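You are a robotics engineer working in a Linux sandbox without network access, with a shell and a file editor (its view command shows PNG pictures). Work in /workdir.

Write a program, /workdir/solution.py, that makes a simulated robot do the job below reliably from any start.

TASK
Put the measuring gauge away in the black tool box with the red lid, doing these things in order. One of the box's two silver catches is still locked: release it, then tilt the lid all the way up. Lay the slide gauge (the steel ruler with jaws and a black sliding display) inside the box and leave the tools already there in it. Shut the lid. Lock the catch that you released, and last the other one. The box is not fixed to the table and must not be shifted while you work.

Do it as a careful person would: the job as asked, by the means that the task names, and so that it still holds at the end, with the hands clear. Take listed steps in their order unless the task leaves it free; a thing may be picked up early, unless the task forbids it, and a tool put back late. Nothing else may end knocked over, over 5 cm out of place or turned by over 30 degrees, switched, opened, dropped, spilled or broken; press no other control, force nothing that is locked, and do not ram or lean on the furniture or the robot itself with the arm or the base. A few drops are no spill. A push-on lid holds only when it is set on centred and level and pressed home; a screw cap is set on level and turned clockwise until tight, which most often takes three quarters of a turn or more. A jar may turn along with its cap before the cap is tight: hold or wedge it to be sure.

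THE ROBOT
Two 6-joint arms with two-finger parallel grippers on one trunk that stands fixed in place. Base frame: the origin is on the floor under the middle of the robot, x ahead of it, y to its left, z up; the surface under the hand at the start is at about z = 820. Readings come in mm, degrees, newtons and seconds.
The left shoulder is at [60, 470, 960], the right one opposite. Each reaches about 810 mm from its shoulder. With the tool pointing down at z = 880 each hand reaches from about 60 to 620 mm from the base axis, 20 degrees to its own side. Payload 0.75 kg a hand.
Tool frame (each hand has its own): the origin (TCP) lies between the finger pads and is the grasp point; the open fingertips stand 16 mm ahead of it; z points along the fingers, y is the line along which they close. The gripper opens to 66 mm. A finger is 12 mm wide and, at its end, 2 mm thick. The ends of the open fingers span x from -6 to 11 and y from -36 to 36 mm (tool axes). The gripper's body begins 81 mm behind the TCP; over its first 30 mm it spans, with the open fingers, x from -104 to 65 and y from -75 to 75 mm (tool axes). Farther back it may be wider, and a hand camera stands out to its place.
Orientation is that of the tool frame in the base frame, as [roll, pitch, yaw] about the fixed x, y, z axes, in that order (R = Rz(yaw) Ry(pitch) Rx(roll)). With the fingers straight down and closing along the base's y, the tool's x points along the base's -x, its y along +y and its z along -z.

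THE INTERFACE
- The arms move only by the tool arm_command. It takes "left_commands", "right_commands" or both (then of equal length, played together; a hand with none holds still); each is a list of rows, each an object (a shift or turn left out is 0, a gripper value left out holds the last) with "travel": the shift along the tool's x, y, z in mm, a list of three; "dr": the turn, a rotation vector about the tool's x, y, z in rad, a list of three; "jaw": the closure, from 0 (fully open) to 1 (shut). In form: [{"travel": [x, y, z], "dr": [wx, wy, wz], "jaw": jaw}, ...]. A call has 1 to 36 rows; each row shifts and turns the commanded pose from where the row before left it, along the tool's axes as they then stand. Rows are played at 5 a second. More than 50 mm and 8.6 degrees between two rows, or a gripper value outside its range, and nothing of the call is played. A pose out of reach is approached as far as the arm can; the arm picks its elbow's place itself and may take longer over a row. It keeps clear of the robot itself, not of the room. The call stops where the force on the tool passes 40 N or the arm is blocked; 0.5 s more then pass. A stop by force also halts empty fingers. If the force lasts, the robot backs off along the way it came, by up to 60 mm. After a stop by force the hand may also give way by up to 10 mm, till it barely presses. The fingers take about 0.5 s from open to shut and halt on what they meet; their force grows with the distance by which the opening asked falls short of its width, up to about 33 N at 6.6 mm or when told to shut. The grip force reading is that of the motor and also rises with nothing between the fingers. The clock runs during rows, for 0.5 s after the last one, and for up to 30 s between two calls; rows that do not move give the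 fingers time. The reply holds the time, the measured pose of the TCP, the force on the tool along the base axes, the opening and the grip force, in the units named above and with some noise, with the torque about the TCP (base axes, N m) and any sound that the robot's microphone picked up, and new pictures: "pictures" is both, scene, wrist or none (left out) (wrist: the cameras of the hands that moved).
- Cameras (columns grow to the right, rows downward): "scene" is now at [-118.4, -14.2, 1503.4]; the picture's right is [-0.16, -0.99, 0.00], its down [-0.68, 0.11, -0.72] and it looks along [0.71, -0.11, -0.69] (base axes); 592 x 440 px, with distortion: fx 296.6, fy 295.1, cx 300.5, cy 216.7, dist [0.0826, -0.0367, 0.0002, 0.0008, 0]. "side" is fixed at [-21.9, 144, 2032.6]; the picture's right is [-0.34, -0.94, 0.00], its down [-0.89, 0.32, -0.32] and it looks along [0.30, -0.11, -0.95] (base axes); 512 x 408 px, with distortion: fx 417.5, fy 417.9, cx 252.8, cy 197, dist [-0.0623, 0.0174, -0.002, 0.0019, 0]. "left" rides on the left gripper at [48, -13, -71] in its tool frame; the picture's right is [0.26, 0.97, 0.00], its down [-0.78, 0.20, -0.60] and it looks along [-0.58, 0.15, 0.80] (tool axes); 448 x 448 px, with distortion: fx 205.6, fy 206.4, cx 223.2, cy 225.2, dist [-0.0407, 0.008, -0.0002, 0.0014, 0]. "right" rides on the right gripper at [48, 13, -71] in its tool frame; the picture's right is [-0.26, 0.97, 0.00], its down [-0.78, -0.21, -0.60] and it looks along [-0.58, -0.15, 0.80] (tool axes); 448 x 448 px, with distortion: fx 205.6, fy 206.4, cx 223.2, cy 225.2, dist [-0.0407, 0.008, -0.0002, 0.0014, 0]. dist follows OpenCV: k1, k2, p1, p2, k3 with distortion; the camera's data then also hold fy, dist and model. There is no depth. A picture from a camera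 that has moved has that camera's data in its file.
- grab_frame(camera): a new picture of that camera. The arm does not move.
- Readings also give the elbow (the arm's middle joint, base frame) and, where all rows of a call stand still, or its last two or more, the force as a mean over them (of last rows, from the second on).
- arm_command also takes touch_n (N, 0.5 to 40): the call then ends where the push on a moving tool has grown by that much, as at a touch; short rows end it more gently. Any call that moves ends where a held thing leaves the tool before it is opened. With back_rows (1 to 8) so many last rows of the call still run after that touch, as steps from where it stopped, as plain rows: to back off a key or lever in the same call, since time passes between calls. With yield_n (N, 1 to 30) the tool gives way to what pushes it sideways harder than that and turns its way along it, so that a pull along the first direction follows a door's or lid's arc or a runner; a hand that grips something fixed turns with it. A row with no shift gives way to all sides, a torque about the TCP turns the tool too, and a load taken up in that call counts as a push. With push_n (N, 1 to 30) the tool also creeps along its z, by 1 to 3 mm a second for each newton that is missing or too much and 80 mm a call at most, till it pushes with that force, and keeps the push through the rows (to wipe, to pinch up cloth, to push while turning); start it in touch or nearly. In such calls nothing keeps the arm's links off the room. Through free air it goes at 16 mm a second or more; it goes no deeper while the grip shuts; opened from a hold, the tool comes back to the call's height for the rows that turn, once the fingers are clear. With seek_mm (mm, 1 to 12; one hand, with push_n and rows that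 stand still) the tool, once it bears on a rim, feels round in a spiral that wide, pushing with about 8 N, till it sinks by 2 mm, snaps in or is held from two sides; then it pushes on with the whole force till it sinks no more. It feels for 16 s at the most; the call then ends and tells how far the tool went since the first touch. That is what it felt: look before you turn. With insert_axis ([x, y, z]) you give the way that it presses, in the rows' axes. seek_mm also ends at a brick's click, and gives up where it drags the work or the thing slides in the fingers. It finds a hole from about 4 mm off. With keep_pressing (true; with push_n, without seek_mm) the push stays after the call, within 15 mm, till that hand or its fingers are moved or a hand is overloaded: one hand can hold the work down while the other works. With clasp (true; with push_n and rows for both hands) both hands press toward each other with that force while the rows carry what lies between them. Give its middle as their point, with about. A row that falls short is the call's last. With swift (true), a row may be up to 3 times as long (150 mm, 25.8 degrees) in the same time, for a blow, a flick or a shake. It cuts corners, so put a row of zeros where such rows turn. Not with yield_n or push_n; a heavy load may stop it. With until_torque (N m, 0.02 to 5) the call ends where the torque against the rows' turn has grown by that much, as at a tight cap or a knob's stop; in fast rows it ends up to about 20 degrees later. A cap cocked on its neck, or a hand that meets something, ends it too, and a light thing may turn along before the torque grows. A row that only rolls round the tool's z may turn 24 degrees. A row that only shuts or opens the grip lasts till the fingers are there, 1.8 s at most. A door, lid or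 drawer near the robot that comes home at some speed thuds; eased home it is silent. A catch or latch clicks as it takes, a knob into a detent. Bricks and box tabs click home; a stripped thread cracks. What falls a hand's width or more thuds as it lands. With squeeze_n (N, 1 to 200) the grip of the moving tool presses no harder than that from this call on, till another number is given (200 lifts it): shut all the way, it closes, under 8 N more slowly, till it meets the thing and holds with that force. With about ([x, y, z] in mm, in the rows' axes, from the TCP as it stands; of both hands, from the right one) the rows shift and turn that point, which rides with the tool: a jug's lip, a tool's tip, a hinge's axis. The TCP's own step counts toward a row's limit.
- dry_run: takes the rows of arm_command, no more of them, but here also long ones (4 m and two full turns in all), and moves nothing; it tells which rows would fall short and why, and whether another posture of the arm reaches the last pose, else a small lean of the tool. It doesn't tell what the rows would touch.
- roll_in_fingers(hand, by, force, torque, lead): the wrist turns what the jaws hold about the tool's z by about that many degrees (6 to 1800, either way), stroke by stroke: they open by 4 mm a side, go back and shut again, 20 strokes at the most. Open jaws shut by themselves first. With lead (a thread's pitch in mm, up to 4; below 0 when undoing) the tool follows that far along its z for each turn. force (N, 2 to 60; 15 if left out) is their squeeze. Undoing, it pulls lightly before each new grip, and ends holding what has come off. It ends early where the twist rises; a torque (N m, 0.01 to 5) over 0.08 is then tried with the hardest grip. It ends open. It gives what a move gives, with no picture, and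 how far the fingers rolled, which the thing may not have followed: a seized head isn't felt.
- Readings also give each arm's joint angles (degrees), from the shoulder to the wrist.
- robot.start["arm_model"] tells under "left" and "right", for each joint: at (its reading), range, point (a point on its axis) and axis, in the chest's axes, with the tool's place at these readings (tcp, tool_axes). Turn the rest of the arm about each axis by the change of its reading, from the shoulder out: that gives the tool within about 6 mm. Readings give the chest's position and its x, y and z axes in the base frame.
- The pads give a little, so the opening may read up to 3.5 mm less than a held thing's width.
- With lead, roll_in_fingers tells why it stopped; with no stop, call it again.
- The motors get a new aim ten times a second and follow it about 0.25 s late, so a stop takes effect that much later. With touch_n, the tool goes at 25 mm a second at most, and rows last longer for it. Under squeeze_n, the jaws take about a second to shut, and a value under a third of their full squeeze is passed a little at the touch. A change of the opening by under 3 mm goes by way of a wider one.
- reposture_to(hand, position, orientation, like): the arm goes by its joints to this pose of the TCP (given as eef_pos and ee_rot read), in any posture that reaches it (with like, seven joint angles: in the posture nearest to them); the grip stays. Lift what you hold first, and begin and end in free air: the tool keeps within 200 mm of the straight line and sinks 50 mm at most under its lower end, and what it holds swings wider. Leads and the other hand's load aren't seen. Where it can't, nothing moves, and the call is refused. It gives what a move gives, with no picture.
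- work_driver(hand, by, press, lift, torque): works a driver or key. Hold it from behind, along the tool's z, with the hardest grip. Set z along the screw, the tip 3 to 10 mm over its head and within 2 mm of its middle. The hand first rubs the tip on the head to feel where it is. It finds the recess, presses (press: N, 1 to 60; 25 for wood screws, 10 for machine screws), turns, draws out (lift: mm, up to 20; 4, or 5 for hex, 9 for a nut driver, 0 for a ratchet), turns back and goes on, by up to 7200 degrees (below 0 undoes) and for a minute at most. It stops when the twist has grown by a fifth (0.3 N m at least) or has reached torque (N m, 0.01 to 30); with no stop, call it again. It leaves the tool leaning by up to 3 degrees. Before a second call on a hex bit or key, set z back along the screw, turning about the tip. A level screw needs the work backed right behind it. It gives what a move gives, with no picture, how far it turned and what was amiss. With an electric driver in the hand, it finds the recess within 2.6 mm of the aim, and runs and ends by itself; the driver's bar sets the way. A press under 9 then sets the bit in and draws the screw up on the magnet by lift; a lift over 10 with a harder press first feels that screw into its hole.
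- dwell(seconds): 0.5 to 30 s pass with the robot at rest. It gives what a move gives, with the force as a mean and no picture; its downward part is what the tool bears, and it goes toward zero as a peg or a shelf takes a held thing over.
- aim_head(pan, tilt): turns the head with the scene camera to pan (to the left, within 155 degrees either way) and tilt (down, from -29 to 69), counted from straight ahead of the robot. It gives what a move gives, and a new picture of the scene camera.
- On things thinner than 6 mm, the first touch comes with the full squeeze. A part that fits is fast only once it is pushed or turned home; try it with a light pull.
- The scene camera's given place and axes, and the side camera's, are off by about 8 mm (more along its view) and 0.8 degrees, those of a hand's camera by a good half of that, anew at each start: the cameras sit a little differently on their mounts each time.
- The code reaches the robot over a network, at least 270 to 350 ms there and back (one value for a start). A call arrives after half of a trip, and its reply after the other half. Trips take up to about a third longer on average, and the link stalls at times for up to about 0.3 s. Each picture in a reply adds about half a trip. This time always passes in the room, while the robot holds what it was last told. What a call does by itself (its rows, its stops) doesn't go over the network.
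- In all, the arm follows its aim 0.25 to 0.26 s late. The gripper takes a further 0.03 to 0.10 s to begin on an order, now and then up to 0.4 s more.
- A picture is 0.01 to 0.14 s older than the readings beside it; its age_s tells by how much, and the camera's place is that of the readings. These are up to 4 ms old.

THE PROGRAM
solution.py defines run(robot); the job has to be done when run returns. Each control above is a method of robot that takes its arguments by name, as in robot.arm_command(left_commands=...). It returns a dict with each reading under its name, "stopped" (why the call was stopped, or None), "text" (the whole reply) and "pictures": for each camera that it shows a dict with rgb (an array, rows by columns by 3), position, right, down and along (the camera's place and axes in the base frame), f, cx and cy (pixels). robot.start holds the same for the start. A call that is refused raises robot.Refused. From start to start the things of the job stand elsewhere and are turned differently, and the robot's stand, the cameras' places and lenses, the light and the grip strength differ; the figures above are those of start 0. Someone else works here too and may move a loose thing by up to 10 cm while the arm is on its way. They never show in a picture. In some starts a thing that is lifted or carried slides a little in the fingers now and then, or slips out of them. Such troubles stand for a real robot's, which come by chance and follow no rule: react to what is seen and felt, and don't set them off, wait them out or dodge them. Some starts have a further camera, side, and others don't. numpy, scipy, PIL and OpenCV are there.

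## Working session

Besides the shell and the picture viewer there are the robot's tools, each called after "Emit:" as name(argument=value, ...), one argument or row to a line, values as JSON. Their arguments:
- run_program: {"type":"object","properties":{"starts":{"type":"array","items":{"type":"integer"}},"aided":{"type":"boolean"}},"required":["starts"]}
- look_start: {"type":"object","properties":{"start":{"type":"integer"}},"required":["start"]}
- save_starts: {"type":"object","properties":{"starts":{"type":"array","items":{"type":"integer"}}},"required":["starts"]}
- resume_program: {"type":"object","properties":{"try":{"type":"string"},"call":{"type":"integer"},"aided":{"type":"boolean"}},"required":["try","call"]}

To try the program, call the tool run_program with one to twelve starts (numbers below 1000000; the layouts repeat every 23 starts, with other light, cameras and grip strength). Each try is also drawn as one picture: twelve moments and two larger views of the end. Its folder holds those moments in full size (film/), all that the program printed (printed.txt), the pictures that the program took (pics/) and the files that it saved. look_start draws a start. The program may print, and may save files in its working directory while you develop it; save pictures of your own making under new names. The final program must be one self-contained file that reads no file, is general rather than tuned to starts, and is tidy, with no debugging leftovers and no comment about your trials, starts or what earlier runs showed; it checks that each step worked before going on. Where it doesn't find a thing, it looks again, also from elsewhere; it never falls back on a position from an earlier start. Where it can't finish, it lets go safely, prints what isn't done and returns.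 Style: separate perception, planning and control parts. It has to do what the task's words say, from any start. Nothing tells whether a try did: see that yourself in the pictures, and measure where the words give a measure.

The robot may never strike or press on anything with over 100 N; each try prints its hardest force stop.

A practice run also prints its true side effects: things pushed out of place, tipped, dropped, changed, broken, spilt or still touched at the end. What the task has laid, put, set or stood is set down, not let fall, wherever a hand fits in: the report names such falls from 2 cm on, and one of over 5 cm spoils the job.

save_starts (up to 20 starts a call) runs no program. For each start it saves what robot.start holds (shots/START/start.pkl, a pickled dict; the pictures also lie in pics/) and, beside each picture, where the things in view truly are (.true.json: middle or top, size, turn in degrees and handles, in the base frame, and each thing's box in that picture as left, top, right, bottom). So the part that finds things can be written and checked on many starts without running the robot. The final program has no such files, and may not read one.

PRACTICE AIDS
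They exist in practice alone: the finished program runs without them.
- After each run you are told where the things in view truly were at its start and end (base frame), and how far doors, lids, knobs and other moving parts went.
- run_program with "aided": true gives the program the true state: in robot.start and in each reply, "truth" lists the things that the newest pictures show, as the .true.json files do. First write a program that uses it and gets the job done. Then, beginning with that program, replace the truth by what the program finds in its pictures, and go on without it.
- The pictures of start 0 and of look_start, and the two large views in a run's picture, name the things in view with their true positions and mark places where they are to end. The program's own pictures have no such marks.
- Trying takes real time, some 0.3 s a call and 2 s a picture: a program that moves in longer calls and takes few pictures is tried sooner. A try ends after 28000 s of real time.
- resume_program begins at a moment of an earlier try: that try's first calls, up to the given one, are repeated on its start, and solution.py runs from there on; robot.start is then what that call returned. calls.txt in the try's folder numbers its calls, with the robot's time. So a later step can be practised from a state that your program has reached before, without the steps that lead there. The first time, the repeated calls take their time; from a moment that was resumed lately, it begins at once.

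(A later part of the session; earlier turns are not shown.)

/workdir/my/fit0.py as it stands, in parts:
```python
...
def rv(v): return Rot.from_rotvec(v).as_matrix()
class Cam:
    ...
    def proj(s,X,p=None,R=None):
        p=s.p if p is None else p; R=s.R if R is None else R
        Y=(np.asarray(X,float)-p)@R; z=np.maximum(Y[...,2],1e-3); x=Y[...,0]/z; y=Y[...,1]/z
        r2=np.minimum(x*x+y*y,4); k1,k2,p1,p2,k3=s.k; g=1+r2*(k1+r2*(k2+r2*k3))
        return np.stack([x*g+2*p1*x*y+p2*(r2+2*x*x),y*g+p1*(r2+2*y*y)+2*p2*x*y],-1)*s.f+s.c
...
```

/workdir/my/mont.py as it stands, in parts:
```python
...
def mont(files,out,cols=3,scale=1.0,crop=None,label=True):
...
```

```bash
cd /workdir; cat > my/boxfit.py <<'E'
import sys;sys.path.insert(0,'my')
from fit0 import *;from mont import *
np.set_printoptions(linewidth=220,suppress=True)
P0=dict(hx=100,hy=200,lx=100,ly=200,z0=0,zs=120,H=160,rad=8,tl=18,tw=35,t0=121,t1=129,kl=8,kw=17,k0=121,k1=129,lw=60,l0=40,l1=70)
def solids(P):
    S=[([-P['hx'],-P['hy'],P['z0']],[P['hx'],P['hy'],P['zs']],1),([-P['lx'],-P['ly'],P['zs']],[P['lx'],P['ly'],P['H']],2),
       ([-100-P['tl'],-P['tw'],P['t0']],[-99,P['tw'],P['t1']],2),([-P['hx']-.2,-P['lw'],P['l0']],[-P['hx']+.1,P['lw'],P['l1']],3)]
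    for y in(-110,110): S.append(([-100-P['kl'],y-P['kw'],P['k0']],[-99,y+P['kw'],P['k1']],2))
    S+=[([-134,88,86],[-100,132,142],4),([-154,-132,72],[-100,-88,108],4),([-10,-72,160],[10,72,204],4)]
    return np.array([s[0] for s in S],float),np.array([s[1] for s in S],float),np.array([s[2] for s in S])
def cast(lo,hi,p,d):
    with np.errstate(divide='ignore',invalid='ignore'):
        a=(lo[None]-p)/d[:,None];b=(hi[None]-p)/d[:,None]
    n=np.minimum(a,b);t=n.max(2);t=np.where((t<np.maximum(a,b).min(2))&(t>0),t,np.inf);s=t.argmin(1);i=np.arange(len(d))
    return t[i,s],np.where(np.isfinite(t[i,s]),s,-1),n[i,s].argmax(1)
def epts(P,p):
    lo,hi,m=solids(P);l0,h0,_=solids(P0);X=[];T=[];S=[]
    for s in range(6):
        for ax in range(3):
            o=[a for a in range(3) if a!=ax];Ln=h0[s,ax]-l0[s,ax]
            if Ln<3: continue
            mg=14 if s<2 and ax<2 else 3;t=np.linspace(mg/Ln,1-mg/Ln,max(2,int(Ln/(6 if s<2 else 4))))
            for u in(0,1):
                for v in(0,1):
                    if s==3 and u: continue
                    x=np.zeros((len(t),3));x[:,ax]=lo[s,ax]+t*(hi[s,ax]-lo[s,ax]);x[:,o[0]]=(lo,hi)[u][s,o[0]];x[:,o[1]]=(lo,hi)[v][s,o[1]]
                    x0=x.copy()
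                    if s<2 and ax==2:
                        sg=np.array([2*u-1,2*v-1]);cc=x[0,:2]-sg*P['rad'];w=cc-p[:2];w=np.array([-w[1],w[0]])/np.linalg.norm(w);w*=np.sign(w@sg);x[:,:2]=cc+w*P['rad']
                    X.append(x);S.append(x0);T.append(np.tile(np.eye(3)[ax],(len(t),1)))
    return np.vstack(X),np.vstack(T),np.vstack(S)
def samp(g,uv): return cv2.remap(g,uv[...,0].astype(np.float32),uv[...,1].astype(np.float32),cv2.INTER_LINEAR,borderMode=cv2.BORDER_REPLICATE)
def prep(c,k,r):
    f=cv2.GaussianBlur(c.rgb.astype(np.float32),(0,0),.7);c.col=f;c.red=(f[...,0]-f[...,1:].max(2))/(f[...,0]+f[...,1]+25);c.lum=np.log(f.mean(2)+15)
    c.mask=np.zeros(c.rgb.shape[:2],np.uint8)
    if k in('left','right'):
        R=Rot.from_euler('xyz',r[k+'_ee_rot'],degrees=True).as_matrix();h=r[k+'_opening']/2
        for s in(-1,1):
          for F in([[8,0,17],[-2,0,16],[20,25,-37],[20,6,-37],[-29,7,-58],[-29,27,-58],[-20,7,-80],[15,7,-62],[15,27,-60],[-20,27,-80],[27,7,-50],[27,27,-48]],):
            F=(np.array(F)+[0,h,0])*[1,s,1]@R.T+r[k+'_eef_pos'];cv2.fillConvexPoly(c.mask,cv2.convexHull(c.proj(F).astype(np.int32)),1)
        c.mask=cv2.dilate(c.mask,np.ones((31,31),np.uint8))
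def meas(c,P,d,W):
    p,R=c.p+d[:3],rv(d[3:])@c.R;X,T,X0=epts(P,p);lo,hi,m=solids(P);m=np.r_[m,0]
    ray=X0-p;dist=np.linalg.norm(ray,axis=1);side=np.cross(ray,T);side/=np.linalg.norm(side,axis=1)[:,None];e=side*(dist*2/c.f[0])[:,None]
    t0,_,_=cast(lo,hi,p,ray);ta,sa,fa=cast(lo,hi,p,ray-e);tb,sb,fb=cast(lo,hi,p,ray+e);ma,mb=m[sa],m[sb]
    uv=c.proj(X,p,R);t=c.proj(X+T,p,R)-uv;t/=np.linalg.norm(t,axis=1)[:,None]+1e-9;n=t[:,::-1]*[1,-1];n*=np.sign(((c.proj(X+e,p,R)-uv)*n).sum(1))[:,None]
    h,w=c.mask.shape;ok=(t0>1-1.5/dist)&(ma!=4)&(mb!=4)&((ma!=mb)|((ma==2)&(fa!=fb)))&(uv>4).all(1)&(uv<[w-5,h-5]).all(1)&((ray@R[:,2])>.5*dist)
    ok[ok]&=c.mask[uv[ok,1].astype(int),uv[ok,0].astype(int)]==0
    I=np.flatnonzero(ok);uv,n,ma,mb=uv[I],n[I],ma[I],mb[I]
    o=np.arange(-W,W+.01,.25);q=uv[:,None]+o[None,:,None]*n[:,None];N=n[:,None]
    G=np.linalg.norm(samp(c.col,q+.75*N)-samp(c.col,q-.75*N),axis=2)
    dr=samp(c.red,q+2.5*N)-samp(c.red,q-2.5*N);dl=samp(c.lum,q+2.5*N)-samp(c.lum,q-2.5*N)
    sr=((mb==2)*1-(ma==2))[:,None];sl=((ma==1)*1-(mb==1))[:,None];rr=samp(c.red,q)
    gate=np.where(sr!=0,sr*dr/.15,np.where(sl!=0,sl*dl/.4*(rr<.2),(np.abs(dl)/.2)*(rr>.2)*(np.abs(dr)<.25)))
    S=np.sqrt(G)*np.clip(gate,0,1)*(1-.3*(o/W)**2*(W>3));j=S.argmax(1);g=(S.max(1)>2.5)&(j>0)&(j<len(o)-1)
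    return I[g],(uv+o[j,None]*n)[g],n[g],len(I)
def rs(c,P,d,m):
    p=c.p+d[:3];X=epts(P,p)[0][m[0]]
    return np.r_[d/c.sig,((c.proj(X,p,rv(d[3:])@c.R)-m[1])*m[2]).sum(1)]
def fit1(c,P,d,Ws):
    for W in Ws:
        m=meas(c,P,d,W);X=epts(P,c.p+d[:3])[0][m[0]]
        f=lambda d:np.r_[d/c.sig*max(1,W/3),((c.proj(X,c.p+d[:3],rv(d[3:])@c.R)-m[1])*m[2]).sum(1)]
        for it in range(4):
            r0=f(d);J=np.column_stack([(f(d+1e-5*e)-r0)/1e-5 for e in np.eye(6)]);w=1/(1+(r0/(W/4))**2);w[:6]=1
            d=d-np.linalg.solve(J.T@(J*w[:,None]),J.T@(w*r0))
    return d
def load(run,tags=None):
    C=[]
    for i,e in enumerate(pickle.load(open(f'runs/{run}/log.pkl','rb'))):
        r=e['r']
        if e['tag'] in('wall','show','start'):continue
        for k in r['pictures']:
            if k not in('left','right'):continue
            T=[t for t in r['truth'] if t['name']=='tool box lid']
            if not T: continue
            c=Cam(r['pictures'][k]);prep(c,k,r);c.o=np.array(T[0]['pivot'])-[102,0,120];c.p=c.p-c.o;c.sig=np.r_[10,10,10,.05,.05,.05];c.name=f'{run} {i} {k}';c.r=r;c.side=k;C.append(c)
    return C
def show(c,P,d,s=2):
    im=cv2.resize((255*(c.rgb[...,::-1]/255.)**.7).astype(np.uint8),None,fx=s,fy=s,interpolation=cv2.INTER_CUBIC);m=meas(c,P,d,3);r=rs(c,P,d,m)[6:]
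    for q,x in zip(c.proj(epts(P,c.p+d[:3])[0][m[0]],c.p+d[:3],rv(d[3:])@c.R),r): cv2.circle(im,tuple(np.round((q+.5)*s-.5).astype(int)),1,(0,255,0) if abs(x)<.7 else (255,0,0),-1)
    return im
if __name__=='__main__':
    C=sum([load(r) for r in('003_start0','004_start1','004_start3','004_start4')],[]);nw=len(C)
    for s in range(0,23):
        r=pickle.load(open(f'shots/{s}/start.pkl','rb'));t=[t for t in json.load(open(f'shots/{s}/pics/000_scene.true.json'))['things'] if t['name']=='tool box lid'][0]
        c=Cam(r['pictures']['scene']);prep(c,'scene',r);c.p=c.p-(np.array(t['pivot'])-[102,0,120]);c.sig=np.r_[8,8,8,.012,.012,.012];c.name=f'scene {s}';C.append(c)
    P=dict(P0);D=[fit1(c,P,np.zeros(6),(25,18,12,8)) for c in C];free=[k for k in P if k not in('z0','ly')];nf=len(free)
    for W in(12,10,8,6,4,3,2.5):
        M=[meas(c,P,d,W) for c,d in zip(C,D)]
        for it in range(2):
            N=nf+6*len(C);H=np.eye(N)*1e-4;b=np.zeros(N);al=[]
            for i,c in enumerate(C):
                x=np.r_[[P[k] for k in free],D[i]];f=lambda x:rs(c,{**P,**dict(zip(free,x))},x[nf:],M[i]);r0=f(x)
                J=np.column_stack([(f(x+1e-5*e)-r0)/1e-5 for e in np.eye(nf+6)]);w=1/(1+(r0/(W/5))**2);w[:6]=1
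                ix=np.r_[0:nf,nf+6*i:nf+6+6*i];H[np.ix_(ix,ix)]+=J.T@(J*w[:,None]);b[ix]+=J.T@(w*r0);al.append(r0[6:])
            dx=-np.linalg.solve(H,b);P.update({k:P[k]+dx[i] for i,k in enumerate(free)});D=np.array(D)+dx[nf:].reshape(-1,6)
        print(W,np.median(np.abs(np.concatenate(al))).round(2),{k:round(float(v),1) for k,v in P.items()})
    for c,d,m,a in zip(C,D,M,al): print(c.name,d[:3].round(1),np.degrees(d[3:]).round(1),(np.abs(a)<1).sum(),m[3])
    mont([show(C[i],P,D[i],1.3) for i in(1,3,6,7,24,26,28,33,36)],'my/a.png',3)
E
time python3 my/boxfit.py
```

```text
12 0.21 {'hx': 100.3, 'hy': 200.2, 'lx': 100.0, 'ly': 200.0, 'z0': 0.0, 'zs': 121.1, 'H': 165.8, 'rad': 9.3, 'tl': 17.5, 'tw': 34.9, 't0': 123.9, 't1': 129.5, 'kl': 10.3, 'kw': 17.9, 'k0': 121.6, 'k1': 128.9, 'lw': 60.6, 'l0': 45.1, 'l1': 74.3}
10 0.24 {'hx': 100.4, 'hy': 200.2, 'lx': 100.1, 'ly': 200.0, 'z0': 0.0, 'zs': 121.0, 'H': 165.7, 'rad': 9.6, 'tl': 17.6, 'tw': 34.9, 't0': 123.7, 't1': 129.0, 'kl': 11.0, 'kw': 18.1, 'k0': 121.5, 'k1': 126.8, 'lw': 60.6, 'l0': 45.1, 'l1': 74.2}
8 0.24 {'hx': 100.4, 'hy': 200.2, 'lx': 100.1, 'ly': 200.0, 'z0': 0.0, 'zs': 121.0, 'H': 165.7, 'rad': 9.4, 'tl': 17.6, 'tw': 34.9, 't0': 123.6, 't1': 129.0, 'kl': 10.8, 'kw': 18.1, 'k0': 121.4, 'k1': 126.9, 'lw': 60.6, 'l0': 45.1, 'l1': 74.3}
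6 0.24 {'hx': 100.5, 'hy': 200.2, 'lx': 100.2, 'ly': 200.0, 'z0': 0.0, 'zs': 121.1, 'H': 165.6, 'rad': 9.4, 'tl': 17.6, 'tw': 34.9, 't0': 123.6, 't1': 128.9, 'kl': 10.8, 'kw': 18.1, 'k0': 121.4, 'k1': 126.9, 'lw': 60.6, 'l0': 45.1, 'l1': 74.3}
4 0.24 {'hx': 100.5, 'hy': 200.2, 'lx': 100.1, 'ly': 200.0, 'z0': 0.0, 'zs': 121.1, 'H': 165.6, 'rad': 9.2, 'tl': 17.6, 'tw': 34.9, 't0': 123.6, 't1': 129.0, 'kl': 10.8, 'kw': 18.1, 'k0': 121.4, 'k1': 127.0, 'lw': 60.6, 'l0': 45.1, 'l1': 74.3}
3 0.24 {'hx': 100.4, 'hy': 200.1, 'lx': 100.1, 'ly': 200.0, 'z0': 0.0, 'zs': 121.1, 'H': 165.6, 'rad': 9.0, 'tl': 17.6, 'tw': 34.9, 't0': 123.6, 't1': 129.0, 'kl': 10.8, 'kw': 18.1, 'k0': 121.5, 'k1': 127.1, 'lw': 60.7, 'l0': 45.1, 'l1': 74.3}
2.5 0.24 {'hx': 100.4, 'hy': 200.1, 'lx': 100.1, 'ly': 200.0, 'z0': 0.0, 'zs': 121.2, 'H': 165.7, 'rad': 8.8, 'tl': 17.6, 'tw': 34.8, 't0': 123.7, 't1': 129.2, 'kl': 10.8, 'kw': 18.1, 'k0': 121.6, 'k1': 127.2, 'lw': 60.6, 'l0': 45.1, 'l1': 74.4}
003_start0 3 left [-4.3 -2.3  1.6] [0.3 0.7 3.8] 235 253
003_start0 6 left [-3.1 -0.4  2.4] [0.1 1.  4.2] 123 129
003_start0 7 left [-8.2 -5.2 -2.5] [-0.9 -0.4  4. ] 129 140
003_start0 8 left [-3.4  2.9 -0.9] [-0.9  2.2  4.1] 241 355
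003_start0 9 left [-5.   2.5 -0.2] [-1.   2.4  4.6] 221 278
003_start0 11 right [0.4 1.3 5.4] [-1.   0.5 -1.7] 184 192
003_start0 12 right [-0.2 -1.8  6.8] [-0.7  0.9 -0.9] 130 144
003_start0 13 right [-2.4 -7.4  3.4] [-0.6  2.1 -1.4] 290 332
003_start0 14 right [-2.5 -8.7  1.9] [-0.3  2.4 -1.2] 206 220
004_start1 6 left [4.8 7.9 1.3] [ 1.7  2.9 -2.1] 240 273
004_start1 7 left [8.8 8.7 2.8] [ 3.2  2.9 -2. ] 139 149
004_start1 8 left [ 9.1 10.4  1.2] [ 4.1  2.5 -0.7] 159 167
004_start1 9 left [ 9.  11.4  0.6] [ 4.1  2.  -0.8] 213 218
004_start1 10 left [ 11.1 -10.2  -1.2] [4.9 0.4 0.3] 149 220
004_start1 11 left [5.5 2.9 1.9] [ 1.6  3.5 -2.9] 170 190
004_start1 12 left [6.5 0.2 5. ] [ 0.9  3.2 -2.4] 223 228
004_start1 19 right [ 3.5 -2.2 -9.5] [2.2 0.9 2.8] 165 209
004_start1 20 right [ 4.2  2.1 -5.6] [1.3 1.2 2.2] 143 158
004_start1 21 right [ 7.1  3.6 -4.4] [1.2 1.7 0.6] 254 314
004_start1 22 right [ 7.6  3.3 -3.8] [1.  2.2 1. ] 226 232
004_start1 23 right [ 2.2 10.3  1.6] [ 1.   0.3 -1. ] 245 302
004_start1 24 right [-0.3 12.3  1.1] [ 1.5 -0.7 -0.8] 204 213
004_start1 25 right [-1.2  6.6  3.3] [ 3.1 -1.8  1.8] 243 249
004_start3 6 left [-2.9  5.5  1.2] [-3.6  1.3  3.3] 182 252
004_start3 7 left [-0.9  4.6  7.9] [-2.9  2.8  3.7] 179 185
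004_start3 8 left [-4.3  1.1  5.7] [-3.2  3.2  4.4] 160 173
004_start3 9 left [-2.9  4.9  7. ] [-3.9  3.2  3.4] 215 216
004_start3 10 left [-2.   2.7  6.2] [-3.3  5.2  4.1] 201 218
004_start3 11 left [-2.9  0.5  5.3] [-3.7  3.9  3.9] 215 232
004_start3 12 left [ 1.9 -2.2  2. ] [-3.5  1.   4.4] 225 231
004_start3 19 right [-0.8 -4.4 -2.5] [-1.5  0.1  1.9] 210 283
004_start3 20 right [ 4.7 -0.8  1. ] [-2.1  0.6  1.6] 194 201
004_start3 21 right [ 6.6 -2.3  0.8] [-2.3  0.4  1. ] 193 198
004_start3 22 right [ 4.8 -2.7  1. ] [-2.1  0.2  1.1] 212 217
004_start3 23 right [ 5.4 -1.8  0.9] [-2.1 -1.1  0.2] 183 225
004_start3 24 right [ 3.7 -2.5  1.9] [-2.5  0.7  1.4] 195 205
004_start3 25 right [ 1.4 -1.7  2.9] [-1.2  1.7  2.2] 205 221
004_start4 6 left [-3.   9.2 -3. ] [ 0.7  1.6 -0.3] 223 277
004_start4 7 left [ 0.4  7.5 -0.6] [ 1.2  2.3 -0.1] 134 148
004_start4 8 left [ 2.   5.5 -1.4] [1.8 2.3 1.1] 140 153
004_start4 9 left [ 1.8  7.3 -2.2] [1.5 2.1 0.8] 210 213
004_start4 10 left [ 3.8  6.6 -2.8] [2.3 1.  2.1] 184 222
004_start4 11 left [ 0.4  4.1 -0.9] [1.6 2.4 0.4] 196 220
004_start4 12 left [0.2 2.9 1.4] [ 0.6  1.6 -0.1] 209 230
004_start4 19 right [ 0.1 -8.2 -6.2] [-0.   0.4  5. ] 175 227
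004_start4 20 right [ 4.5 -5.5 -1.4] [-1.5  1.5  4.3] 165 191
004_start4 21 right [ 5.8 -8.5 -1.7] [-2.8  1.6  3.1] 171 176
004_start4 22 right [ 5.8 -9.  -2.5] [-2.7  1.4  3.5] 201 207
004_start4 23 right [ 7.5 -7.1 -2.8] [-3.3 -1.3  1.3] 169 214
004_start4 24 right [ 5.1 -5.4 -0.4] [-2.1  0.4  3.2] 190 198
004_start4 25 right [ 4.8 -2.4 -0.1] [1.  1.2 4.4] 213 224
scene 0 [-0.8  4.  -9.4] [-0.5 -0.4  0.5] 501 513
scene 1 [-1.  -0.1 -3.7] [0.1 0.1 0.5] 501 515
scene 2 [ 0.7 -6.6  5.8] [-0.2 -0.6 -0.8] 508 517
scene 3 [-13.1   4.3   5.2] [-0.4 -0.2 -0.4] 504 512
scene 4 [4.5 3.3 2.9] [-0.3 -0.3  0.8] 501 513
scene 5 [2.7 3.5 3.4] [-0.5 -0.1 -0.4] 505 515
scene 6 [-13.4   5.7   4.7] [ 0.4 -0.8  0.1] 501 513
scene 7 [ 6.1 -3.9 -3.8] [ 0.1 -0.1  0.2] 498 513
scene 8 [-1.6 -0.6 -4.3] [0.5 0.5 0.1] 505 513
scene 9 [-6.3  2.3 -1.9] [-0.7  0.6  0.2] 501 517
scene 10 [-5.3  7.6  8.7] [-0.4 -0.7 -0.2] 511 517
scene 11 [-7.2  4.6 -0.4] [ 0.3 -0.1  0.3] 499 513
scene 12 [-8.   1.  -8.2] [ 0.3  0.2 -0.2] 508 517
scene 13 [  6.3  -1.8 -17.8] [0.  0.6 0. ] 505 516
scene 14 [-18.    2.1   7. ] [0.1 0.1 0.3] 502 513
scene 15 [ 5.8 10.9 -6.8] [-0.4  0.2 -0.3] 506 515
scene 16 [-0.8 -3.1 -7.2] [ 0.1  0.1 -0.5] 505 513
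scene 17 [-3.1 -0.7 -8. ] [-0.   0.3  0.2] 510 515
scene 18 [-0.3 -5.5 -8. ] [-0.6  0.1  0.3] 501 513
scene 19 [-0.9 -4.6 -1.1] [-0.9  0.  -0.3] 501 513
scene 20 [-1.1  0.4  3.4] [-0.2 -0.1 -0.5] 500 513
scene 21 [-10.   -0.2  -1.9] [-0.2  0.4 -0.3] 505 512
scene 22 [-6.   3.1  3.8] [-0.3 -0.1  0.1] 494 513
real	0m38.392s
user	0m37.483s
sys	0m0.930s
```

View /workdir/my/a.png

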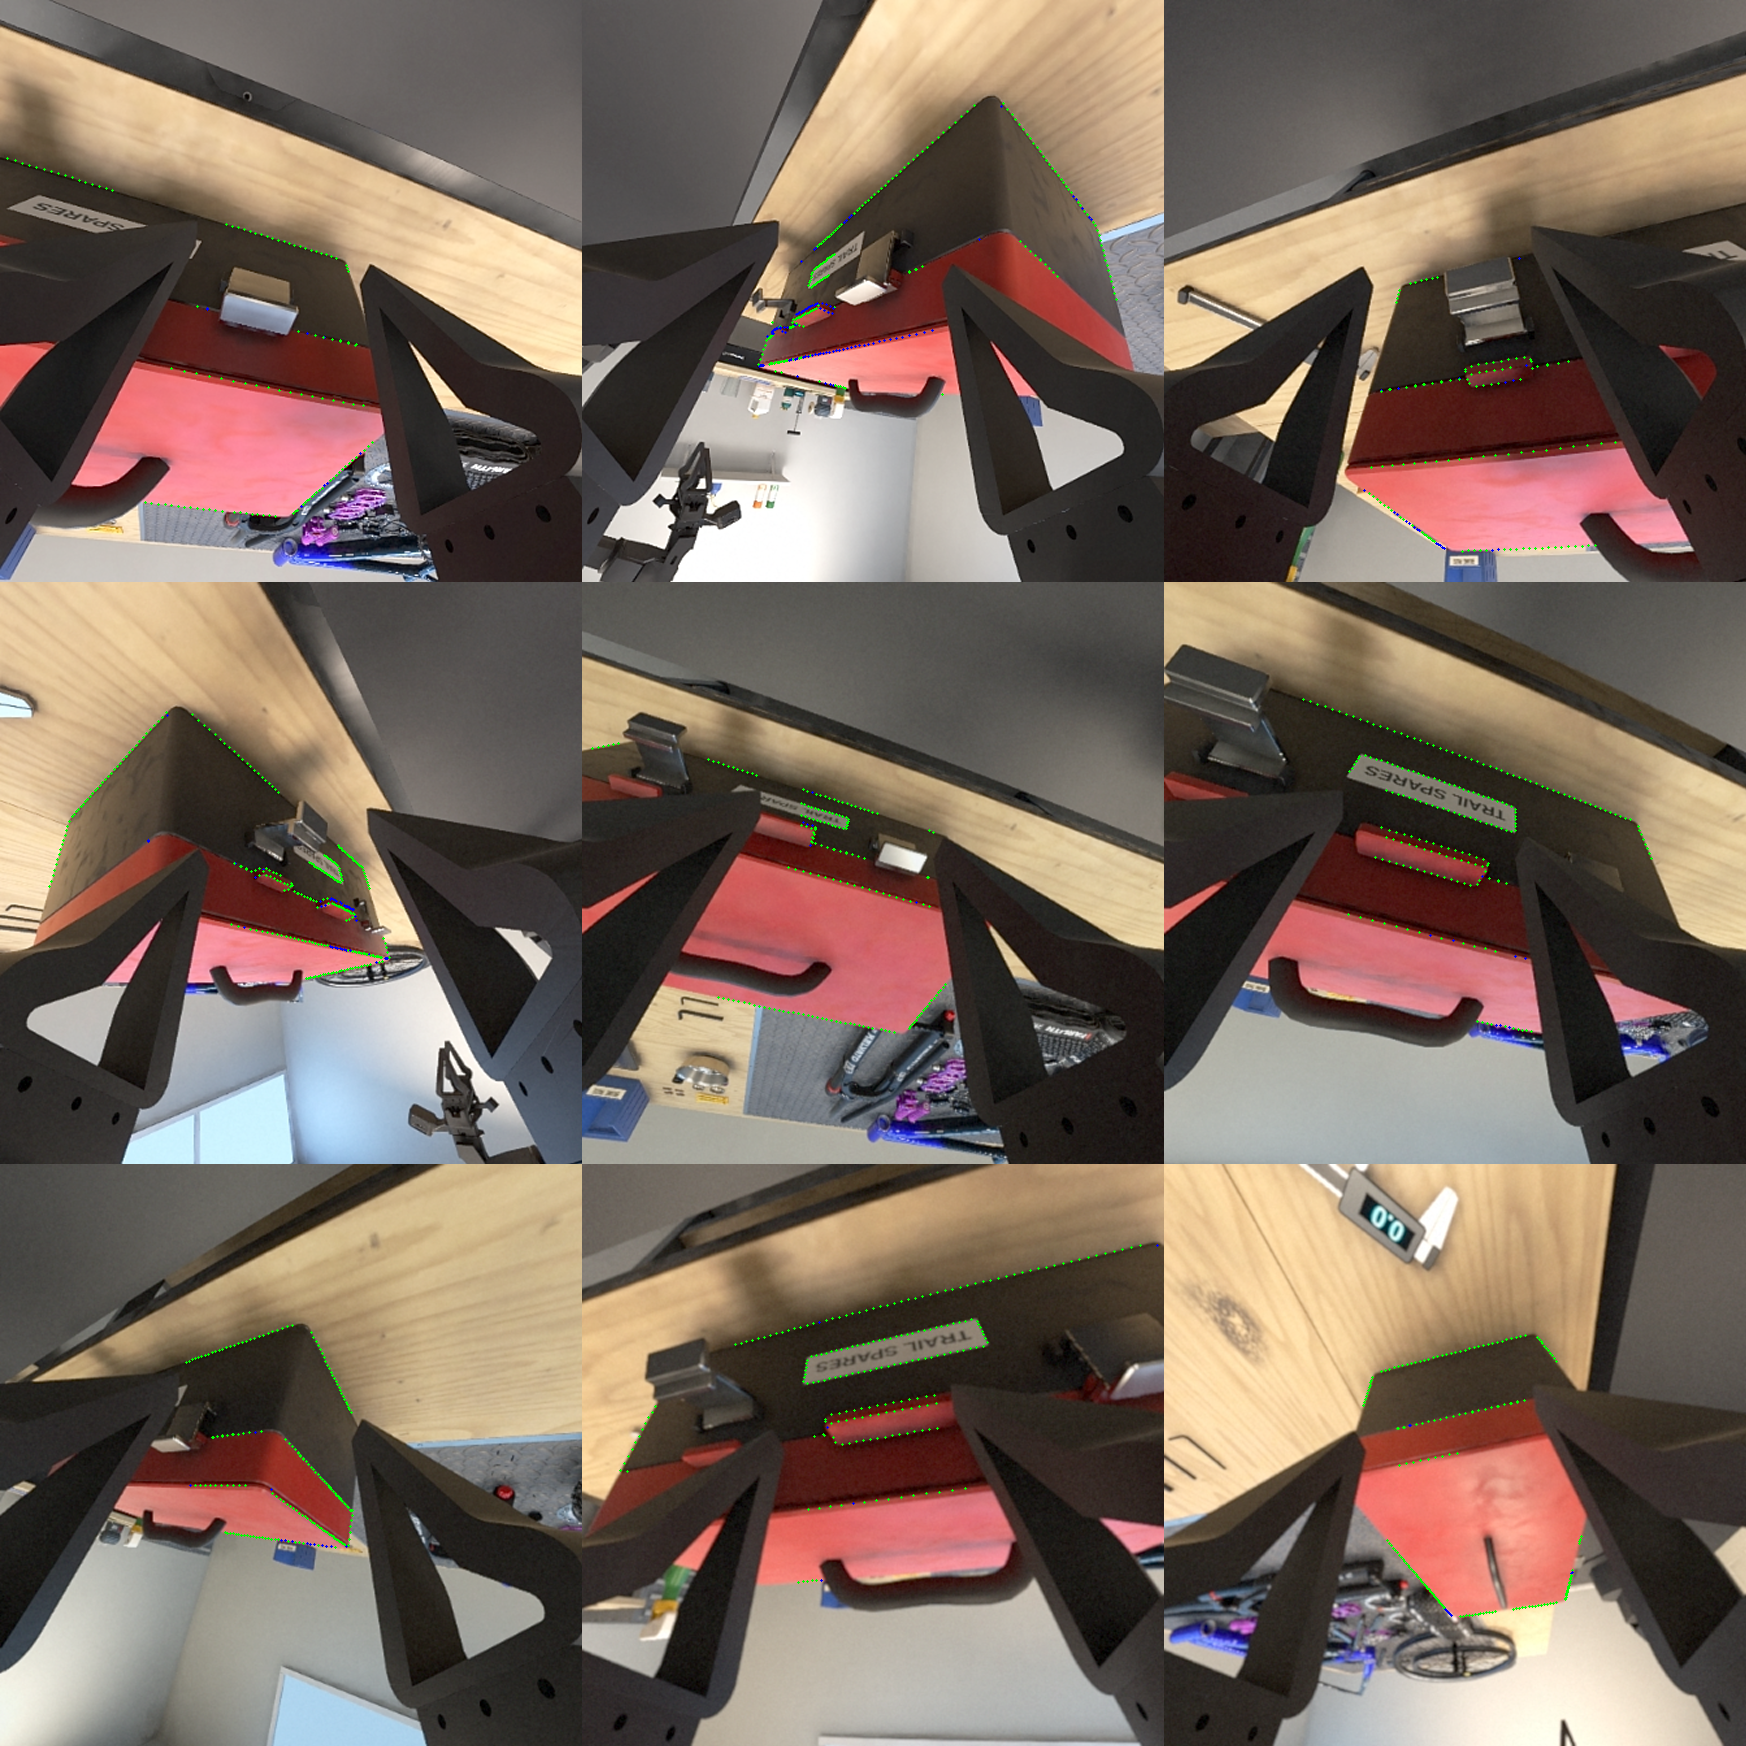

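```bash
cd /workdir; cat > my/kin.py <<'E'
import sys;sys.path.insert(0,'my')
from boxfit import *
PF=dict(hx=100.2,hy=200,lx=100,ly=200,z0=0,zs=121,H=165.7,rad=9,tl=17.7,tw=35,t0=123.4,t1=129,kl=10.8,kw=18,k0=121.3,k1=127,lw=60.4,l0=45,l1=74.5)
def fk(m,q):
    R=np.eye(3);p=np.zeros(3);A=[];Q=[]
    for i in(0,1,3,4,5,6):
        a=np.array(m['axis'][i]);a/=np.linalg.norm(a);o=np.array(m['point'][i])+[0,0,960];A.append(R@a);Q.append(R@o+p)
        r=rv(a*np.radians(q[i]-m['at'][i]));p=p+R@(o-r@o);R=R@r
    return R@(np.array(m['tcp'])+[0,0,960])+p,R@np.array(m['tool_axes']).T,np.array(A),np.array(Q)
if __name__=='__main__':
  out=[]
  for run in('003_start0','004_start1','004_start3','004_start4'):
    am=pickle.load(open(f'runs/{run}/log.pkl','rb'))[0]['r']['arm_model']
    for c in load(run):
        d=fit1(c,PF,np.zeros(6),(30,25,18,12,8,8,6,6,4,3,2.5));m=meas(c,PF,d,2.5);fr=(np.abs(rs(c,PF,d,m)[6:])<1).sum()/m[3]
        k=c.side;r=c.r;p,R,A,Q=fk(am[k],r[k+'_joint angles']);Rr=Rot.from_euler('xyz',r[k+'_ee_rot'],degrees=True).as_matrix()
        out.append(dict(run=run,k=k,d=d,fr=fr,A=A,Q=Q,cp=c.p+c.o,p=p,R=Rr,name=c.name,F=r[k+'_contact_force'],Tq=r[k+'_torque'],e=np.r_[p-r[k+'_eef_pos'],np.degrees(Rot.from_matrix(R@Rr.T).as_rotvec())]))
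  pickle.dump(out,open('my/kin.pkl','wb'))
E
python3 my/kin.py; cat > my/kin2.py <<'E'
import sys;sys.path.insert(0,'my')
from boxfit import *
O=pickle.load(open('my/kin.pkl','rb'));print('fk err',np.array([o['e'] for o in O]).std(0).round(2),np.abs([o['e'] for o in O]).max(0).round(2))
O=[o for o in O if o['fr']>.75 and not(o['run']=='003_start0' and int(o['name'].split()[1])>8)]
keys=sorted({(o['run'],o['k']) for o in O})
def grav(o):
    Q=o['Q'];A=o['A'];cm=[((Q[1]+Q[2])/2,.8,1),((Q[2]+Q[3])/2,.35,2),((Q[3]+Q[4])/2,.4,3),(Q[5]-20*o['R'][:,0],.6,5)]
    return np.array([sum(A[j]@np.cross(x-Q[j],[0,0,-9.81*m]) for x,m,l in cm if l>=j) for j in range(6)])/1000
def res(x,full=False):
    r=[]
    for o in O:
        i=keys.index((o['run'],o['k']));y=x[6+12*i:18+12*i];dq=np.radians(y[:6]+x[:6]*grav(o))
        w=dq@o['A']+o['R']@np.radians(y[9:]);t=dq@np.cross(o['A'],o['cp']-o['Q'])+o['R']@y[6:9]
        r.append(np.r_[o['d'][:3]-t,np.degrees(o['d'][3:]-w)])
    r=np.array(r)
    if full:return r
    return np.r_[(r/[1,1,1,.25,.25,.25]).ravel(),(x[6:].reshape(-1,12)/[1,1,1,3,3,3,4.4,4.4,4.4,.4,.4,.4]).ravel(),x[:6]/3]
s=least_squares(res,np.zeros(6+12*len(keys)),loss='soft_l1');print(s.x[:6].round(2))
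for k,y in zip(keys,s.x[6:].reshape(-1,12)):print(k,y.round(1))
r=res(s.x,1);print(np.median(np.abs(r),0).round(2))
for o,x in zip(O,r):
    if np.abs(x[:3]).max()>1.5:print(o['name'],round(o['fr'],2),x.round(1))
E
python3 my/kin2.py
```

```text
fk err [0.21 0.22 0.27 0.05 0.05 0.05] [0.45 0.53 0.61 0.1  0.12 0.12]
[ 0.   -0.01 -0.09  0.4   1.17 -0.05]
('003_start0', 'left') [-0.1  0.6 -0.1  0.3  0.2  3.7  6.7  2.8 -1.7  0.  -0.2 -0.1]
('004_start1', 'left') [-0.8  1.2 -0.7  0.3  3.3 -2.9 -6.1  4.4 -1.4  0.2  0.3  0. ]
('004_start1', 'right') [-0.8 -1.   0.8  2.8 -1.1 -1.7 -6.2  1.8 11.9  0.7  0.5 -0. ]
('004_start3', 'left') [-0.6 -1.   0.6  3.2 -1.5  3.5  1.1  7.   0.4  0.1  0.2 -0.1]
('004_start3', 'right') [-0.4  0.5 -0.4 -0.2  1.9 -2.1 -2.1  0.9 -0.1 -0.3  0.1 -0. ]
('004_start4', 'left') [-0.6  0.1  0.1  1.   1.7 -0.6  0.2  2.4  2.1 -0.2  0.6 -0. ]
('004_start4', 'right') [-0.9  0.3  0.1  1.4  1.3 -5.1 -2.3 -0.9  1.2  0.  -0.5 -0. ]
[0.86 0.73 0.91 0.11 0.17 0.12]
003_start0 6 left 0.85 [ 0.3  4.5 -1.9 -0.2 -0.1  0. ]
003_start0 7 left 0.93 [-2.5 -4.2 -0.1  0.1 -0.5  0.1]
004_start1 6 left 0.89 [-4.1  2.6 -1.5 -0.2 -0.8 -0.1]
004_start1 7 left 0.93 [ 0.5 -2.3  2.8  0.6  0.1  0.1]
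004_start1 8 left 0.95 [ 1.7 -0.7  0.3  0.3  0.3 -0. ]
004_start1 10 left 0.9 [ 0.1  5.  -2.3 -0.3  0.7 -0.4]
004_start1 11 left 0.92 [ 0.9 -1.  -2.8 -0.1  0.3 -0.1]
004_start1 12 left 0.98 [ 1.9 -0.3  4.7  0.1  0.   0.2]
004_start1 19 right 0.84 [-0.  -4.1 -3.3  0.6 -0.1  0.4]
004_start1 23 right 0.86 [-0.5 -0.   1.6 -0.2  0.2 -0. ]
004_start1 24 right 0.98 [-1.1  1.3  4.1 -0.4  0.7 -0.4]
004_start1 25 right 0.98 [ 1.4 -0.6  6.8  0.6 -0.4  0.1]
004_start3 6 left 0.77 [-1.1  2.6 -2.9 -0.5 -0.5  0. ]
004_start3 7 left 0.97 [ 2.1  1.1 -0.3  0.1  0.2  0.2]
004_start3 8 left 0.88 [-0.3 -1.5  0.1  0.6  0.   0.2]
004_start3 9 left 0.99 [-0.1  2.5 -0.3 -0.1 -0.  -0.2]
004_start3 10 left 0.96 [-0.6 -0.1  2.2  0.   0.4 -0.2]
004_start3 11 left 0.94 [-0.5 -0.9  3.7  0.2 -0.1 -0.2]
004_start3 19 right 0.77 [-3.3 -2.6 -5.1  0.  -1.1  0.3]
004_start3 20 right 0.97 [ 0.6  2.3  0.7 -0.7  0.  -0.1]
004_start3 21 right 0.95 [ 2.2  0.4 -0.2 -0.2  0.2 -0.1]
004_start3 24 right 0.96 [ 1.8  0.4 -0.3  0.1  0.3  0.1]
004_start4 6 left 0.82 [-2.7  3.6 -3.4 -0.6 -0.7 -0.2]
004_start4 12 left 0.95 [ 0.1 -0.2  2.4  0.1 -0.   0.1]
004_start4 19 right 0.78 [-4.2 -2.1 -4.2  0.1 -1.1  0.3]
004_start4 20 right 0.87 [ 0.   2.6 -0.2 -0.6 -0.  -0.2]
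004_start4 21 right 0.96 [ 1.8  0.   0.  -0.1  0.2 -0. ]
004_start4 23 right 0.84 [-1.6 -0.4 -0.2 -0.1  0.2 -0.1]
004_start4 24 right 0.96 [ 1.8 -0.3  0.9  0.1  0.2  0.2]
004_start4 25 right 0.95 [0.2 0.3 1.9 0.  0.  0. ]
```

```bash
cd /workdir; python3 - <<'E'
s=open('my/kin2.py').read()
s=s.replace("y=x[6+12*i:18+12*i];dq=np.radians(y[:6]+x[:6]*grav(o))","y=x[12+12*i:24+12*i];dq=np.radians(y[:6]+x[:6]*grav(o)+x[6:12]*tau(o))")
s=s.replace("x[6:].reshape","x[12:].reshape").replace("x[:6]/3","x[:12]/3").replace("np.zeros(6+12","np.zeros(12+12").replace("print(s.x[:6]","print(s.x[:12]")
s=s.replace("def res(","def tau(o): return np.cross(o['A'],o['p']-o['Q'])@np.array(o['F'])/1000+o['A']@np.array(o['Tq'])\ndef res(")
s=s.replace("x.round(1))","x.round(1),tau(o).round(1),grav(o).round(1))")
open('my/kin3.py','w').write(s)
E
python3 my/kin3.py
```

```text
fk err [0.21 0.22 0.27 0.05 0.05 0.05] [0.45 0.53 0.61 0.1  0.12 0.12]
[ 0.    0.01 -0.06  0.41  0.93  0.02  0.01 -0.08  0.02 -0.26 -0.03  0.11]
('003_start0', 'left') [-0.2  0.6 -0.1  0.3  0.1  3.7  7.   2.7 -2.2  0.1 -0.2 -0.1]
('004_start1', 'left') [-0.8  1.2 -0.8  0.3  3.4 -2.8 -6.   4.5 -1.5  0.2  0.4  0. ]
('004_start1', 'right') [-0.8 -1.   0.7  2.9 -1.  -1.7 -6.2  1.8 11.5  0.7  0.5 -0. ]
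('004_start3', 'left') [-0.6 -0.9  0.5  3.2 -1.5  3.5  1.   7.1  0.1  0.1  0.2 -0.1]
('004_start3', 'right') [-0.4  0.5 -0.4 -0.2  1.9 -2.1 -2.1  0.8 -0.2 -0.3  0.1 -0. ]
('004_start4', 'left') [-0.6  0.1  0.1  1.   1.7 -0.6  0.2  2.4  1.7 -0.2  0.6 -0. ]
('004_start4', 'right') [-0.9  0.3  0.1  1.4  1.4 -5.1 -2.3 -1.   0.9  0.  -0.5 -0. ]
[0.83 0.62 1.01 0.13 0.16 0.1 ]
003_start0 6 left 0.85 [ 0.2  4.7 -1.1 -0.4 -0.1  0. ] [ 0.2 -1.6 -1.6  0.2  0.1  0. ] [ 0.   4.6  3.1  0.1  0.1 -0. ]
003_start0 7 left 0.93 [-2.  -4.  -0.2  0.  -0.7  0.1] [ 0.5 -0.2 -4.1 -0.4 -2.3  0. ] [ 0.   4.4  2.9  0.3  0.  -0. ]
004_start1 6 left 0.89 [-4.2  2.6 -1.5 -0.2 -0.8 -0.1] [-0.5  0.9  4.3 -0.1  2.5 -0. ] [ 0.   3.6  3.1 -0.   0.1 -0. ]
004_start1 7 left 0.93 [ 0.6 -2.3  2.9  0.7  0.1  0.1] [-0.4  1.3  5.4 -0.1  3.7 -0.1] [ 0.   4.7  3.1  0.1  0.1 -0. ]
004_start1 8 left 0.95 [ 1.8 -0.4  0.2  0.3  0.2 -0.1] [ 0.8 -0.5 -5.  -0.4 -2.7  0. ] [ 0.   3.6  3.1  0.3  0.1 -0. ]
004_start1 10 left 0.9 [ 0.   5.3 -2.6 -0.3  0.6 -0.3] [ 1.4  0.4 -4.2 -0.2 -2.  -0.1] [ 0.   3.3  3.1  0.1  0.3 -0. ]
004_start1 11 left 0.92 [ 1.1 -1.2 -3.2 -0.1  0.5 -0.1] [ 0.4  2.3  3.2 -0.2  0.2 -0. ] [ 0.   1.2  3.3 -0.2  0.3  0. ]
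004_start1 12 left 0.98 [ 1.7 -0.2  4.9  0.   0.   0.2] [ 0.3  1.2  5.5 -0.3  3.2 -0. ] [ 0.   4.9  3.1 -0.2  0.  -0. ]
004_start1 19 right 0.84 [ 0.2 -4.  -4.2  0.4 -0.1  0.4] [-0.3  3.   5.7 -0.2  5.1  0.1] [ 0.   6.1  2.8  0.   0.1 -0. ]
004_start1 22 right 0.95 [ 0.2 -0.1 -1.6 -0.   0.1  0.1] [-1.1  2.4  6.8  0.4  4.6 -0. ] [ 0.   6.4  3.3  0.2  0.2 -0. ]
004_start1 24 right 0.98 [-0.8  1.2  3.9 -0.6  0.6 -0.4] [ 1.3  1.4  4.8 -0.3  2.3  0.1] [ 0.   4.1  3.3 -0.3  0.2  0. ]
004_start1 25 right 0.98 [ 1.3 -0.6  6.3  0.5 -0.3  0.1] [ 1.4  2.4  3.6  0.3  3.9 -0. ] [ 0.   7.1  2.8 -0.2  0.1 -0. ]
004_start3 6 left 0.77 [-1.2  2.6 -2.7 -0.5 -0.5  0.1] [-0.1  1.2  5.2 -0.1  2.8 -0. ] [ 0.   4.1  3.1  0.   0.1 -0. ]
004_start3 7 left 0.97 [ 2.2  0.9 -0.5  0.2  0.2  0.2] [-0.2  2.4  6.6 -0.2  4.8 -0. ] [ 0.   5.9  3.1  0.1  0.  -0. ]
004_start3 8 left 0.88 [-0.  -1.5  0.2  0.5 -0.   0.1] [ 1.  -0.  -5.1 -0.4 -3.3  0. ] [ 0.   4.9  3.   0.3  0.  -0. ]
004_start3 9 left 0.99 [-0.3  2.2 -0.4 -0.1  0.2 -0.1] [-1.4  2.6  6.9  0.6  4.8  0.1] [ 0.   6.7  3.1  0.3  0.  -0. ]
004_start3 10 left 0.96 [-0.5 -0.1  2.  -0.   0.3 -0.3] [ 1.3  0.7 -4.6 -0.4 -2.5  0.2] [ 0.   4.8  3.   0.3  0.1 -0. ]
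004_start3 11 left 0.94 [-0.5 -0.8  3.4  0.1 -0.1 -0.2] [ 0.9 -0.7 -4.7 -0.2 -2.9 -0. ] [ 0.   1.5  3.4  0.2  0.3 -0. ]
004_start3 19 right 0.77 [-3.4 -2.6 -4.7  0.  -1.   0.3] [-0.1  0.7  3.7  0.   2.3 -0. ] [ 0.   3.2  3.1  0.   0.1 -0. ]
004_start3 20 right 0.97 [ 0.8  2.3  1.  -0.8 -0.  -0.2] [-0.6  1.2  4.8 -0.4  3.3 -0. ] [ 0.   4.9  3.1  0.1  0.  -0. ]
004_start3 21 right 0.95 [ 2.3  0.4 -0.4 -0.2  0.2 -0.1] [ 1.   0.4 -4.1 -0.2 -2.7 -0. ] [ 0.   4.   3.   0.3  0.  -0. ]
004_start3 24 right 0.96 [ 1.8  0.3 -0.5  0.1  0.3  0.1] [ 0.3 -0.3 -3.6 -0.2 -2.5 -0. ] [ 0.   0.6  3.4  0.1  0.4 -0. ]
004_start4 6 left 0.82 [-2.8  3.7 -3.1 -0.5 -0.7 -0.2] [-0.4  1.4  5.4 -0.1  3.  -0. ] [ 0.   4.1  3.1  0.   0.1 -0. ]
004_start4 12 left 0.95 [ 0.1 -0.3  2.7  0.2 -0.   0.1] [ 0.5  1.5  5.7 -0.1  3.2  0. ] [ 0.   4.8  3.2 -0.2  0.1  0. ]
004_start4 19 right 0.78 [-4.  -1.9 -4.5  0.1 -1.1  0.3] [-0.3  2.1  5.5 -0.1  2.8 -0. ] [ 0.   4.6  3.   0.   0.1 -0. ]
004_start4 20 right 0.87 [ 0.   2.5  0.1 -0.6 -0.  -0.2] [-0.3  1.2  3.7 -0.   3.  -0.1] [ 0.   6.2  3.   0.1  0.  -0. ]
004_start4 21 right 0.96 [ 2.3 -0.1  0.2 -0.   0.   0. ] [ 0.5 -0.2 -5.2 -0.6 -3.3 -0. ] [ 0.   5.1  3.1  0.3  0.1 -0. ]
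004_start4 24 right 0.96 [ 1.7 -0.2  0.6  0.1  0.3  0.2] [ 0.7 -0.2 -4.4  0.1 -2.7 -0. ] [ 0.   2.   3.4  0.   0.4 -0. ]
004_start4 25 right 0.95 [0.2 0.4 1.9 0.1 0.1 0. ] [0.9 1.9 5.9 0.1 3.2 0. ] [ 0.   5.1  3.2 -0.2  0.1  0. ]
```

```bash
cd /workdir; python3 - <<'E'
s=open('my/kin3.py').read()
s=s.replace("x[6:12]*tau(o))","x[6:12]*np.tanh(grav(o)/float(sys.argv[2])))").replace("Q[5]-20*","Q[5]-float(sys.argv[1])*")
s=s.replace("for k,y in zip(keys","print(s.cost)\nif len(sys.argv)<4: sys.exit()\nfor k,y in zip(keys").replace("tau(o).round(1),grav(o).round(1)","grav(o).round(2)")
open('my/kin4.py','w').write(s)
E
for a in -10 0 10 20 30; do for b in .01 .05; do echo $a $b $(python3 my/kin4.py $a $b | tail -2); done; done
```

```text
-10 .01 [ 0. -0. -0.3 0.58 2.14 0. -0. 0.14 0.68 0.05 -0.07 -0.04] 180.64665668449047
-10 .05 [ 0. -0. -0.32 1.09 2.2 -0. -0. 0.15 0.74 -0.01 -0.08 -0.05] 180.909458293746
0 .01 [ 0. -0. -0.26 1.16 1.92 -0. 0. 0.15 0.59 -0.06 -0.1 -0. ] 181.3245214469281
0 .05 [ 0. -0. -0.28 0.86 2.13 -0. 0. 0.16 0.64 0. -0.15 -0. ] 181.65195751719494
10 .01 [ 0. -0. -0.21 0.86 1.52 -0. -0. 0.15 0.45 -0.11 -0.42 -0.14] 181.27419048042788
10 .05 [ 0. -0.01 -0.28 1.08 2.27 -0.01 0. 0.16 0.67 -0.11 -0.53 -0.22] 180.63329650916677
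20 .01 [ 0. -0.01 -0.16 0.62 1.23 -0.01 0. 0.18 0.3 -0.09 -0.49 -0.09] 182.8049248832489
20 .05 [ 0. -0.01 -0.21 0.79 1.7 -0.02 -0. 0.17 0.45 -0.13 -0.57 -0.42] 181.67411711641344
Still running in the background as job /tmp/bash_jobs.1000/0175d0f10b81 (pid 1686).
```

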